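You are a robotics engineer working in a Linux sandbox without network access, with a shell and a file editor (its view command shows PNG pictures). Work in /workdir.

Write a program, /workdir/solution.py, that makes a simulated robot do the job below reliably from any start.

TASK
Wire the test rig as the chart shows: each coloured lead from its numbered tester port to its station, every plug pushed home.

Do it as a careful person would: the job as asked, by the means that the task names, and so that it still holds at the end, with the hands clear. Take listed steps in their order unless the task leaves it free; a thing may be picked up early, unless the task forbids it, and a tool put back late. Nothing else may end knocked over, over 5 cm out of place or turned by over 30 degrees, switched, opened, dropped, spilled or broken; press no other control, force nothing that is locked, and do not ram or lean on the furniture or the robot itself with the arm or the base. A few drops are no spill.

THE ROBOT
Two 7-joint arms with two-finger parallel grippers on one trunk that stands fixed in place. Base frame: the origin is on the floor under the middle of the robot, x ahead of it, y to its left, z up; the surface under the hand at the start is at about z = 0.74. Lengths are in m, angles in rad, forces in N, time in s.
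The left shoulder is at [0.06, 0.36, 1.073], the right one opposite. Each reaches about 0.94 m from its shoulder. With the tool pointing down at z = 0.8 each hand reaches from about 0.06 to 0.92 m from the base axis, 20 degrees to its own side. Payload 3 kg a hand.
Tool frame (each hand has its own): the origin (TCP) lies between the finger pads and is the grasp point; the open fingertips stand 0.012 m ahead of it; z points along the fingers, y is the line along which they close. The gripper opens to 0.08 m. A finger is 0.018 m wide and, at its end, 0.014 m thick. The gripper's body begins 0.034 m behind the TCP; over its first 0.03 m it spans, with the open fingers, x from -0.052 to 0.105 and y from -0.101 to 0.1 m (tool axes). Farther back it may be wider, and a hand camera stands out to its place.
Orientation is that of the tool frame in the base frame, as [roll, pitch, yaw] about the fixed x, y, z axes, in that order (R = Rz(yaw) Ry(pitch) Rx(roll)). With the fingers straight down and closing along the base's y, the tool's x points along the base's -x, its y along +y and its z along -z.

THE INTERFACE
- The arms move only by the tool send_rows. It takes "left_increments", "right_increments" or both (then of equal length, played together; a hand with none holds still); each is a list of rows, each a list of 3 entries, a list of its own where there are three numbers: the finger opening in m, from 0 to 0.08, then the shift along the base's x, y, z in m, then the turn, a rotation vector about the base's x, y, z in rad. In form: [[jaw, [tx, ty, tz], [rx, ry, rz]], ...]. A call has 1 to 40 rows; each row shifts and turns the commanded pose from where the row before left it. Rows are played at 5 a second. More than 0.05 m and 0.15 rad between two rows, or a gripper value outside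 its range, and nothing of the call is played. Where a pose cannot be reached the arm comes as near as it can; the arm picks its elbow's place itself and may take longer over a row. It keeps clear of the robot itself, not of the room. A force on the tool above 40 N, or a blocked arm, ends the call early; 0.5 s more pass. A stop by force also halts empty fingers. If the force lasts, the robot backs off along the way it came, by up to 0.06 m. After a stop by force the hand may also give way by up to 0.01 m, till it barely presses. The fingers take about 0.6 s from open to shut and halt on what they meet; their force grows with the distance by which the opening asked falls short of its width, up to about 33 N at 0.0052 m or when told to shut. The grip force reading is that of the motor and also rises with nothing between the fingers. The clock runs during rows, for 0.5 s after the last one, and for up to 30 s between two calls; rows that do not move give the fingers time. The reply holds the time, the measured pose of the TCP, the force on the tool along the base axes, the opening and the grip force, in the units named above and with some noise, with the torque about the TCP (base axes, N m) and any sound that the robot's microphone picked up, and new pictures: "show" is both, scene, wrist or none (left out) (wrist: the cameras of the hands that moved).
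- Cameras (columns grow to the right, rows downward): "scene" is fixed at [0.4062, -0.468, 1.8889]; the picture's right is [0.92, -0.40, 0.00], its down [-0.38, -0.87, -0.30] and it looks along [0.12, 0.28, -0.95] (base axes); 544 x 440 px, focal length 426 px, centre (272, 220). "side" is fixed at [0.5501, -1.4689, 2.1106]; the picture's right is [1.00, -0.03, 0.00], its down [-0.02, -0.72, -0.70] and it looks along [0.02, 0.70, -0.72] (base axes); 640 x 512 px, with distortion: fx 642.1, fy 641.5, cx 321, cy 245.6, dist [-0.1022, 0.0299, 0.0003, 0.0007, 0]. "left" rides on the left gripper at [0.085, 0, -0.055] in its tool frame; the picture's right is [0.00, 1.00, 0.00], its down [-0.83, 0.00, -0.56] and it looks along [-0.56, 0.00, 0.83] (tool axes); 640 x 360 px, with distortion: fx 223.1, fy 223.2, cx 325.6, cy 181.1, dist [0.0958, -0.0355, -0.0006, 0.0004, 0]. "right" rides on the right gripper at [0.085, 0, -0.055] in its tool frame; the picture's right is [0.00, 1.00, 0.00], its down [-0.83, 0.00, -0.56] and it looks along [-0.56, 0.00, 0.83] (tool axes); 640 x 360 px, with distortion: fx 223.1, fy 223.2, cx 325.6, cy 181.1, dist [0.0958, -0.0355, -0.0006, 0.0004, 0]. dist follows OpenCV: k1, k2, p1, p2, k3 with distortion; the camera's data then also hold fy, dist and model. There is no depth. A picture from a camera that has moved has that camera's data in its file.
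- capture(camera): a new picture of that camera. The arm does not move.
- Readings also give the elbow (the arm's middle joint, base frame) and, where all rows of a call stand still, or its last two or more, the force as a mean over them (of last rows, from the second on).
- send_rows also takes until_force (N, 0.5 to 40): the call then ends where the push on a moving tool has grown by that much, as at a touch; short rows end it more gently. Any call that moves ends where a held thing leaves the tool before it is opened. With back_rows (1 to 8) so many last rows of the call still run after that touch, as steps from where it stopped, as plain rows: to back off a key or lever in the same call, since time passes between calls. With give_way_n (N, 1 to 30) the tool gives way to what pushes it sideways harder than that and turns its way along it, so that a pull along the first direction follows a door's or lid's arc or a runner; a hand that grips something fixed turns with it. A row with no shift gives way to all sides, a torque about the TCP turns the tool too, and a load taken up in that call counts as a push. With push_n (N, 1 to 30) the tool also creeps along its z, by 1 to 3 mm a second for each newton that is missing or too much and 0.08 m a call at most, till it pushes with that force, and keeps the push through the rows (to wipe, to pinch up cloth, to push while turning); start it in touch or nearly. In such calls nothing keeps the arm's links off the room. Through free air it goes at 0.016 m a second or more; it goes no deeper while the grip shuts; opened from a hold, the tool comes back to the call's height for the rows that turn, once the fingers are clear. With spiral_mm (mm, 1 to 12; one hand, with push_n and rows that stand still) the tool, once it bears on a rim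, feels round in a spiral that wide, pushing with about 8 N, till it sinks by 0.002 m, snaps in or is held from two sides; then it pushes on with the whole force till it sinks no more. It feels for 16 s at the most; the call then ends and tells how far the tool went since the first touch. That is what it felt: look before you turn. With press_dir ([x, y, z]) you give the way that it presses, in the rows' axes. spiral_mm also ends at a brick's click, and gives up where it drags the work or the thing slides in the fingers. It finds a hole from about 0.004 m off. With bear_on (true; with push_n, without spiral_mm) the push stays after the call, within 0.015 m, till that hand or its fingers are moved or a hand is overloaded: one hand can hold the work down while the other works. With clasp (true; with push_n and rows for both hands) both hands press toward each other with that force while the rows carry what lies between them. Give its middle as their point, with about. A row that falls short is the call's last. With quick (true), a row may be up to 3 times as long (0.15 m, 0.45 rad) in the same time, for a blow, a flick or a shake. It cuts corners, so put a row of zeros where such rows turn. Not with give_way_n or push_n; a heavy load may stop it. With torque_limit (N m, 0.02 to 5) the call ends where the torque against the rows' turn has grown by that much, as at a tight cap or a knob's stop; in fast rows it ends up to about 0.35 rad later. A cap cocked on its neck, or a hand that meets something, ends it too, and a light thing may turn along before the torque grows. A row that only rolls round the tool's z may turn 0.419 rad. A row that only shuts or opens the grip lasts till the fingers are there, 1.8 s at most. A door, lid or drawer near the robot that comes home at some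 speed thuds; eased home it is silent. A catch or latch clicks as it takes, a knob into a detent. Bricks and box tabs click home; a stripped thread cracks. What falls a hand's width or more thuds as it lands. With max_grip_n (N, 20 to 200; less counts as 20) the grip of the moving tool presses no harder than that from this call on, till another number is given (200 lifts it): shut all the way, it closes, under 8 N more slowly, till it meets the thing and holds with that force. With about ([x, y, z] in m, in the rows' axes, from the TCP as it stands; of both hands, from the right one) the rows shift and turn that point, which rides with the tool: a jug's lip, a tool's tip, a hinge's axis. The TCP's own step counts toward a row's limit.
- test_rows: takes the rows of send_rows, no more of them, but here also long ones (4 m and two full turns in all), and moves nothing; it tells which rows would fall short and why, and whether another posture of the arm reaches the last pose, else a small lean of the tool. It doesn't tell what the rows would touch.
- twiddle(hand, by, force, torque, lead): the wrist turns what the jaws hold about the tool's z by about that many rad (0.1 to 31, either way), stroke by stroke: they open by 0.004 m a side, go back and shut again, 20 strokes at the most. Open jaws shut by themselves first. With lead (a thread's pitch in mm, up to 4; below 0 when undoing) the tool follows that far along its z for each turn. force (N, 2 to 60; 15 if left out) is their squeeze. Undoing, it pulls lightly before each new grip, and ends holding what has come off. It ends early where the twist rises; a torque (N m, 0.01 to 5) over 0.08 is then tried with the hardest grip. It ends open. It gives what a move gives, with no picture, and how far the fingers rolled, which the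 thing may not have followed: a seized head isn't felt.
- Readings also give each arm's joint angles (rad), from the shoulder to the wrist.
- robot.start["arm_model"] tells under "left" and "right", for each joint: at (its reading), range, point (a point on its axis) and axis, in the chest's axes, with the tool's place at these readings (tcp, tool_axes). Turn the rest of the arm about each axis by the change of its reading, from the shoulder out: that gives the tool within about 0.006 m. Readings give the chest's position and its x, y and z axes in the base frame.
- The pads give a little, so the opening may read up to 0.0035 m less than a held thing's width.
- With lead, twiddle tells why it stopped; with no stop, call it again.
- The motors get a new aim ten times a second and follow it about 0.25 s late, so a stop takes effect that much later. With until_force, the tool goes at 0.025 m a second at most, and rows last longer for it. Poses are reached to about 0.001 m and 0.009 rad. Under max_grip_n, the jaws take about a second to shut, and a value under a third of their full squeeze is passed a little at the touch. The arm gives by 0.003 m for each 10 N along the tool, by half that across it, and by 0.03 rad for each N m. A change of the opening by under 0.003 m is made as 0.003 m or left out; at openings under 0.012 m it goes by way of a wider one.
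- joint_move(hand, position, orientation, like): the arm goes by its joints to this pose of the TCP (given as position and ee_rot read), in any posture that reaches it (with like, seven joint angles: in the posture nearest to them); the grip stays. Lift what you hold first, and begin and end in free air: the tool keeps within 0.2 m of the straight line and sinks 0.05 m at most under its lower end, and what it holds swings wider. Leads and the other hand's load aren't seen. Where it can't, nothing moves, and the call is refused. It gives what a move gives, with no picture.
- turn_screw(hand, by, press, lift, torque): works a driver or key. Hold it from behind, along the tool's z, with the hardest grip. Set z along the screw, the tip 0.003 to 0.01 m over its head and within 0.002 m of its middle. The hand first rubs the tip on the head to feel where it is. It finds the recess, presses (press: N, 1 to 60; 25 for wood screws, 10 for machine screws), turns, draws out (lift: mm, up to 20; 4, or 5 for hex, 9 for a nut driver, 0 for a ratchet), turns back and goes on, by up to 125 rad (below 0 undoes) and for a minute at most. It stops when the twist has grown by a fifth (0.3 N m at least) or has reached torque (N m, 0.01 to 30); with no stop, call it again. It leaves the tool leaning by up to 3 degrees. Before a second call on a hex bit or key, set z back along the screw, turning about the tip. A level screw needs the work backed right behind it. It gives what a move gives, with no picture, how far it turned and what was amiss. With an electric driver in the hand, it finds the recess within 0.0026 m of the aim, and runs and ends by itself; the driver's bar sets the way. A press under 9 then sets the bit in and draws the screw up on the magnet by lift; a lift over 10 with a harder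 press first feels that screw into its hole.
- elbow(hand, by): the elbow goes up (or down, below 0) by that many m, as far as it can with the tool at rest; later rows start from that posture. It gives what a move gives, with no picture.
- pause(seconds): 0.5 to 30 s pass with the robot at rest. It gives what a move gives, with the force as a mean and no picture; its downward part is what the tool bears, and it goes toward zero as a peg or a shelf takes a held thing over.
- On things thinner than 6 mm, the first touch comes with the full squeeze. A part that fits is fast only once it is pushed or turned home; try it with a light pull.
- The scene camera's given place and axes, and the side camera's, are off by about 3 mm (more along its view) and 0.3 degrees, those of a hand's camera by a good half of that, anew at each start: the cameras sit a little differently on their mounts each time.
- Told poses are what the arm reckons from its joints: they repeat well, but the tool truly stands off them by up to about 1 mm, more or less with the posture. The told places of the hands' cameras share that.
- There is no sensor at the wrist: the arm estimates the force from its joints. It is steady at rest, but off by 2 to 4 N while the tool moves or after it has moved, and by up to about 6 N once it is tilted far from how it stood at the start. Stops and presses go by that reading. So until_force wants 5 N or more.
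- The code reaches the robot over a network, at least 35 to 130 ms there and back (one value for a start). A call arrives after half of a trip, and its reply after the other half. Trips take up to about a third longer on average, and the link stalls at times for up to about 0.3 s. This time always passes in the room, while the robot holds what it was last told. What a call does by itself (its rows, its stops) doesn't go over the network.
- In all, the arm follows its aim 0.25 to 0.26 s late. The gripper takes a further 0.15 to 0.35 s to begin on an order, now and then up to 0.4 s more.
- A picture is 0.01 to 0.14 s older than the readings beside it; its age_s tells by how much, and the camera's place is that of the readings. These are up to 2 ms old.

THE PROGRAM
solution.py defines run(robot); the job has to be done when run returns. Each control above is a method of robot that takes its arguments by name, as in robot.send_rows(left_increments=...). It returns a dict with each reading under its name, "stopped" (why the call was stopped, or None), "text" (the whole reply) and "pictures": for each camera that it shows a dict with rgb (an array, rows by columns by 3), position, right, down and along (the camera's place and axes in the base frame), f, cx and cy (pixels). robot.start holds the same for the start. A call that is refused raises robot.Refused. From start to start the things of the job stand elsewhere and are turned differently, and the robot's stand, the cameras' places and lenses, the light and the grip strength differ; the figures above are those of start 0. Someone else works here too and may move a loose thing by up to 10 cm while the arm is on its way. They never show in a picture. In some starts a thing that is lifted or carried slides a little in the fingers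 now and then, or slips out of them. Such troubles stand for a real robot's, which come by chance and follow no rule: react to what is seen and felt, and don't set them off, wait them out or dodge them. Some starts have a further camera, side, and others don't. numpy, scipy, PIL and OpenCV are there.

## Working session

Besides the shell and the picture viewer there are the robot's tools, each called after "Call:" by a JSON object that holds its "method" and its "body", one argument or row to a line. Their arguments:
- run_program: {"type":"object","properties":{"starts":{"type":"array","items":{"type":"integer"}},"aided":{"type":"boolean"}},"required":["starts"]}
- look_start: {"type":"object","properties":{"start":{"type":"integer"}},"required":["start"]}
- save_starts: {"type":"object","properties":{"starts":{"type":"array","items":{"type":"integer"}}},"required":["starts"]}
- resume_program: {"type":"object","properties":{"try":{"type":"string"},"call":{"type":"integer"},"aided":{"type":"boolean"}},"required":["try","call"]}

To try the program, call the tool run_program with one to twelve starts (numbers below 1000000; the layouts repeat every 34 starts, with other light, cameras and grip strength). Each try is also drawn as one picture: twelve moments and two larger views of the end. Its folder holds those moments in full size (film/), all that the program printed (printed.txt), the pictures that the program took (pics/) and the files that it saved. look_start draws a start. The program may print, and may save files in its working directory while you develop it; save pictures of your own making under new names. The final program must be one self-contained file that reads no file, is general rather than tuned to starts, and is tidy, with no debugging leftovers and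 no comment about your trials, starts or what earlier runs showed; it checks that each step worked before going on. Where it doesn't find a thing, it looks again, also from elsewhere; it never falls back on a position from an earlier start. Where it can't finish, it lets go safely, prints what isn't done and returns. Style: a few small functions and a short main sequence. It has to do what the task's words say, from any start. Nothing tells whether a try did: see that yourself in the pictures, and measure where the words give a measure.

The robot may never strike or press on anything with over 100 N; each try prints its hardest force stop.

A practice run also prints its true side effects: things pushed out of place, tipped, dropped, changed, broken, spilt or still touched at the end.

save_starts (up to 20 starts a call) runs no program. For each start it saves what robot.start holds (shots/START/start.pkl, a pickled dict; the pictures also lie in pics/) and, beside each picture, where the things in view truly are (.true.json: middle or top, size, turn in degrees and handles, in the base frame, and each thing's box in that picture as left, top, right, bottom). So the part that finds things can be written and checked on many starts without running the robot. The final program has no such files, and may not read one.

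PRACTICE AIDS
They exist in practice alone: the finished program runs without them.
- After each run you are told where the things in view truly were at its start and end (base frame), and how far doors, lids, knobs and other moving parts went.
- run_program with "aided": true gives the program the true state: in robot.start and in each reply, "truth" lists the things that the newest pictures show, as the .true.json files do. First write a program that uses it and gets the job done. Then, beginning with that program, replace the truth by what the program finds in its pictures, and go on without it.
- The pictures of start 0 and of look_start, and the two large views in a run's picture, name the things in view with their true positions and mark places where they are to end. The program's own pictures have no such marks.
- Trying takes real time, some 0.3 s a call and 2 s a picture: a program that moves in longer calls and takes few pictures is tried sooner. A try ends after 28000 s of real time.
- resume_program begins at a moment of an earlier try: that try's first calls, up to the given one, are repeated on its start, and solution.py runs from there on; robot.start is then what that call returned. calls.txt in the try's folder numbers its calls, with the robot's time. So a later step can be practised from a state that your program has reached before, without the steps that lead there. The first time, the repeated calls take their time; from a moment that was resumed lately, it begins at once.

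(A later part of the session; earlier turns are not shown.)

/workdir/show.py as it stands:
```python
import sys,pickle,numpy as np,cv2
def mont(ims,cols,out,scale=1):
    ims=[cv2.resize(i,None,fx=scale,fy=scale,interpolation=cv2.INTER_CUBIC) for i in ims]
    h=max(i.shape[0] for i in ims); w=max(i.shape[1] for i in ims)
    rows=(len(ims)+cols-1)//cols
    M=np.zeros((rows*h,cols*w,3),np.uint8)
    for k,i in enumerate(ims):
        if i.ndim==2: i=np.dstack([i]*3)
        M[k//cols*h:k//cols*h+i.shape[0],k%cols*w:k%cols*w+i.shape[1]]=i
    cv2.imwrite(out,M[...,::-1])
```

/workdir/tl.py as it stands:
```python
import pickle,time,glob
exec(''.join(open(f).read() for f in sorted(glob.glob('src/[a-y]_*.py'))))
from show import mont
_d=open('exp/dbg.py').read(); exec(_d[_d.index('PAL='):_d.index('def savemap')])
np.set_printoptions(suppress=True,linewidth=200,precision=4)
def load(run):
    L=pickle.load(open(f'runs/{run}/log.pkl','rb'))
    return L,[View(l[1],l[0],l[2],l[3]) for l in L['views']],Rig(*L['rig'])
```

View /workdir/v/a.png

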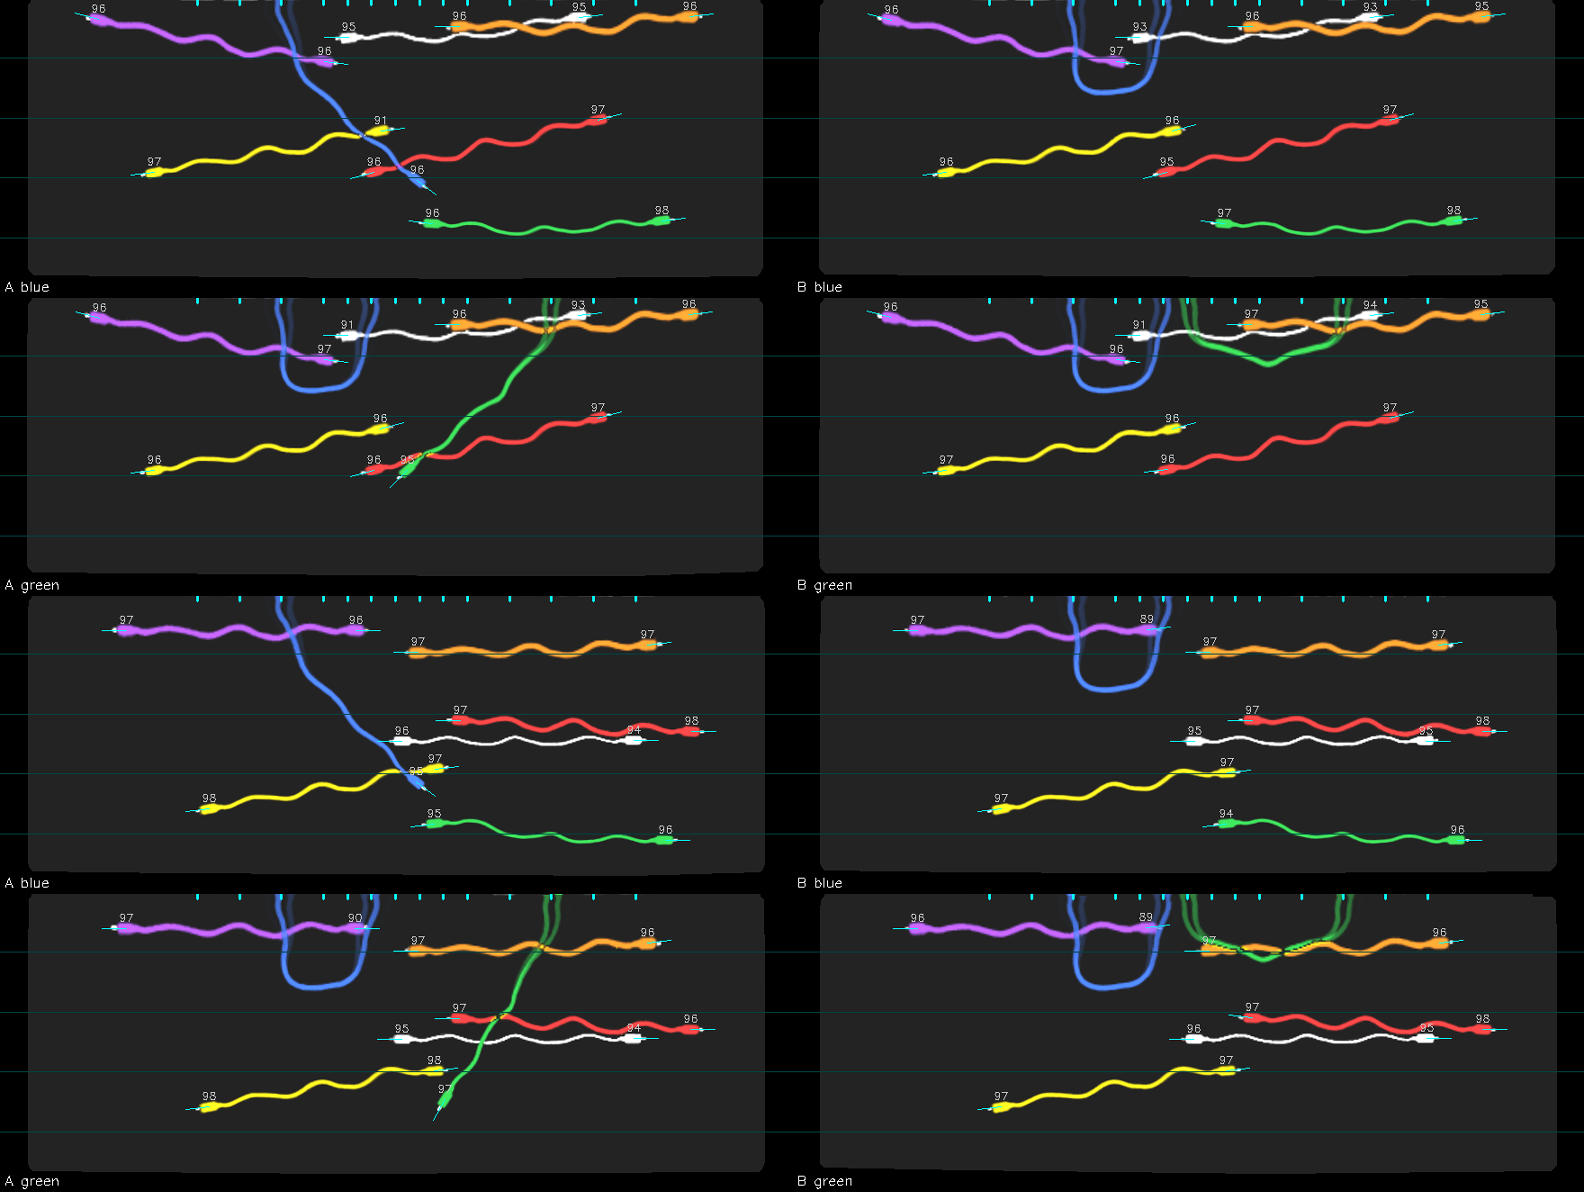

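```bash
cd /workdir; for s in 1 9; do grep -B4 -A3 'passed its limit' runs/012_start$s/out.txt | cut -c1-260; echo; grep -n 'force\|stopp' runs/012_start$s/calls.txt | cut -c1-200 | head; done; head -c 600 runs/012_start1/calls.txt; grep 'move left' runs/012_start1/out.txt | sed -n '18,30p' | cut -c1-200
```

```text
   move right t 44.6 [ 0.483 -0.21   1.129  0.002 -0.15 ] err [ 0.3  0.5  0.2 -5.6  0. ] F [-0.3 -1.5  0.8] w 0.08 q [ 0.6 -0.3 -0.3  2.2 -0.   1.4  0.4]  
   move right t 47.2 [ 0.484 -0.47   1.129  0.002 -0.15 ] err [ 0.7 -0.6 -0.1  4.5 -7. ] F [ 0.4 -0.6 -0.1] w 0.08 q [ 0.4 -0.3 -0.6  2.2 -0.2  1.4 -0.1]  
   move right t 49.4 [ 0.36 -0.42  1.06  0.    0.  ] err [-0.1  0.8 -0.9  0.6 -2. ] F [ 0.5 -0.6 -1.6] w 0.08 q [ 0.3 -0.9 -0.5  2.8 -0.4  1.2  0.1]  
   move left t 55.7 [0.608 0.301 0.768 1.762 0.   ] err [ 0.3  0.2  0.3 -4.8 -2. ] F [-0.2  0.   0.3] w 0.0202 q [ 0.1  0.6  0.   2.2 -0.   0.4  1.9]  
   move left t 57.2 [0.608 0.301 0.751 1.762 0.   ] err [-0.9 -0.2  1.5  2.2  3. ] F [-0.8 -0.3 -0.7] w 0.0204 q [ 0.2  0.6 -0.   2.2  0.1  0.4  1.8] stopped in row 4 (left hand): the force on the tool passed its limit at 40 N (the readings are from after the 
pinch 0.0026
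   move left t 62.2 [0.631 0.183 1.123 1.762 0.   ] err [-0.1  0.1 -0.3  2.2 -2. ] F [ 0.5  0.2 -0.3] w 0.0026 q [ 0.3  0.1 -0.   1.8  0.   1.2  2.1]  
   move left t 68.4 [ 0.392  0.349  1.119 -1.569  0.   ] err [ 1.1 -0.5  0.1  3.4 -2. ] F [ 0.4 -0.3  1.3] w 0.0026 q [ 0.5 -0.8 -0.4  2.6 -0.3  1.3 -1.3]  

   move right t 43.4 [ 0.483 -0.11   1.128 -0.    -0.15 ] err [-0.6  0.1  0.2  0.4 -4. ] F [-1.4 -0.3  1.3] w 0.0802 q [ 0.5 -0.1 -0.   2.   0.1  1.4  0.5]  
   move right t 46.7 [ 0.483 -0.37   1.128 -0.    -0.15 ] err [-0.7  0.5  0.3  3.7  3. ] F [-1.1  0.1  1.1] w 0.0802 q [ 0.3 -0.3 -0.3  2.2 -0.1  1.4  0.1]  
   move right t 49.6 [ 0.36 -0.42  1.06  0.    0.  ] err [-0.2  0.7 -0.4  3.6  3. ] F [ 0.  -0.1  1.6] w 0.0802 q [ 0.2 -0.8 -0.4  2.8 -0.3  1.2  0.1]  
   move left t 56.0 [0.546 0.317 0.768 1.805 0.   ] err [ 0.5 -0.4  0.8 -5.6 -4. ] F [-0.2  0.8  1.2] w 0.0198 q [ 0.1  0.5 -0.   2.4  0.1  0.3  1.8]  
   move left t 57.5 [0.546 0.317 0.751 1.805 0.   ] err [-0.1 -0.4  1.6  1.4 -2. ] F [0.  0.6 4. ] w 0.0198 q [ 0.2  0.5 -0.1  2.4  0.1  0.2  1.8] stopped in row 4 (left hand): the force on the tool passed its limit at 40 N (the readings are from after the sto
pinch 0.0023
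   move left t 62.6 [0.574 0.2   1.123 1.805 0.   ] err [0.  0.2 0.2 1.4 2. ] F [-0.4  0.6  0.1] w 0.0023 q [-0.3 -0.1  0.6  2.   0.   1.2  2.1]  
   move left t 69.1 [ 0.393  0.45   1.118 -1.571  0.   ] err [ 0.9  1.  -1.4  7.5 -0. ] F [ 0.4 -0.7  0.1] w 0.0023 q [ 0.1 -0.7 -0.3  2.6 -0.2  1.3 -1.7]  

1 2.2 s send_rows
2 4.2 s send_rows
3 6.4 s send_rows
4 7.2 s send_rows
5 9.3 s send_rows
6 11.2 s send_rows
7 12.0 s send_rows
8 13.8 s send_rows
9 17.2 s send_rows
10 18.0 s send_rows
11 19.6 s send_rows
12 20.4 s send_rows
13 22.0 s send_rows
14 22.8 s send_rows
15 25.2 s send_rows
16 27.2 s send_rows
17 28.0 s send_rows
18 29.6 s send_rows
19 30.4 s send_rows
20 32.0 s send_rows
21 32.8 s send_rows
22 34.6 s send_rows
23 37.8 s send_rows
24 38.6 s send_rows
25 40.4 s send_rows
26 41.2 s send_rows
27 42.8 s send_rows
28 44.6 s send_rows
29 45.4 s send_rows
30 47.2 s send_rows
31 48.0 s send   move left t 110.1 [ 0.483  0.03   1.129  0.002 -0.15 ] err [ 0.4 -0.3 -0.4  0.8  0. ] F [-0.3 -0.5  1.1] w 0.0796 q [0.5 0.  0.1 1.9 0.1 1.4 0.6]  
   move left t 113.5 [ 0.482  0.29   1.129  0.002 -0.15 ] err [ 0.2 -0.6 -0.5 -1.9 -4. ] F [ 0.2 -0.4 -0.3] w 0.0796 q [ 0.4 -0.3 -0.2  2.2 -0.   1.4  0.2]  
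   move left t 116.7 [0.36 0.42 1.06 0.   0.  ] err [ 0.4 -0.9 -0.3 -4.6 -0. ] F [-0.2  0.  -0.2] w 0.0796 q [ 0.2 -0.8 -0.3  2.8 -0.3  1.2  0. ]  
   move left t 131.0 [ 0.388 -0.041  0.846 -1.569  0.1  ] err [0.5 0.5 0.4 3.2 0. ] F [ 0.4 -0.8  2.6] w 0.0263 q [ 1.   0.3 -0.1  2.4  0.3  0.4 -0.9]  
   move left t 133.7 [ 0.388 -0.019  0.801 -1.608  0.524] err [ 0.2  0.1  0.6 -2.   3.4] F [ 1.5 -1.6  0. ] w 0.0263 q [ 0.2  0.5  0.7  2.4  1.4  0.  -2.3]  
   move left t 135.8 [ 0.388 -0.018  0.769 -1.61   0.524] err [ 0.3 -0.4 -0.8 -0.6 -1.6] F [ 0.6 -1.8 -0.4] w 0.0263 q [ 0.1  0.7  0.8  2.3  1.6 -0.1 -2.6]  
   move left t 136.6 [ 0.388 -0.018  0.757 -1.61   0.524] err [-0.5 -0.2  0.2  0.4 -1.6] F [-0.1 -2.8  1.1] w 0.0263 q [ 0.1  0.7  0.8  2.2  1.7 -0.1 -2.7]  
   move left t 142.5 [ 0.392  0.101  1.127 -1.61   0.522] err [-0.3  0.7  1.1  0.   0. ] F [ 1.6 -2.2 -0.4] w 0.0128 q [-0.  -0.6  0.4  2.5  0.8  1.1 -1.6]  
   move left t 146.7 [ 0.503 -0.14   1.139  0.502  0.524] err [ 0.4 -0.7 -1.3 -5.  -3.6] F [0.9 3.3 2.1] w 0.0128 q [-1.1 -1.   1.5  1.5  0.6  1.3  1. ]  
   move left t 152.5 [0.714 0.1   0.824 0.002 0.524] err [ 0.1 -0.1  0.8  2.6  1.4] F [-0.2  0.5  1.6] w 0.0128 q [-1.9 -1.   2.3  1.8  1.2  0.3 -0.3]  
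   move left t 154.3 [0.724 0.099 0.79  0.002 0.524] err [ 0.1 -0.   0.5 -4.2  3.4] F [-0.1  1.5  3. ] w 0.0128 q [-2.  -1.1  2.4  1.7  1.3  0.3 -0.4]  
   move left t 155.1 [0.736 0.099 0.79  0.002 0.524] err [-0.4 -0.5 -1.1 -5.6 -1.6] F [0.2 2.1 3.6] w 0.0128 q [-2.  -1.1  2.4  1.7  1.3  0.3 -0.3]  
   move left t 155.9 [0.736 0.099 0.79  0.002 0.524] err [ 0.2  0.2  0.   3.6 -1.6] F [0.5 2.3 3.3] w 0.0128 q [-2.  -1.1  2.4  1.7  1.2  0.3 -0.3]  
```

```bash
cd /workdir; python - <<'EOF'
exec(open('tl.py').read())
ims=[]
for s in (1,9):
    L,V,rig=load(f'012_start{s}')
    for k,*_ in L['fits'][1:4:2]:
        ims+=[V[k+j].rgb[::-1,::-1][:260,120:520] for j in (2,3,4,5)]
mont(ims,4,'v/b.png',1.1)
EOF
```

```text
(no output)
```

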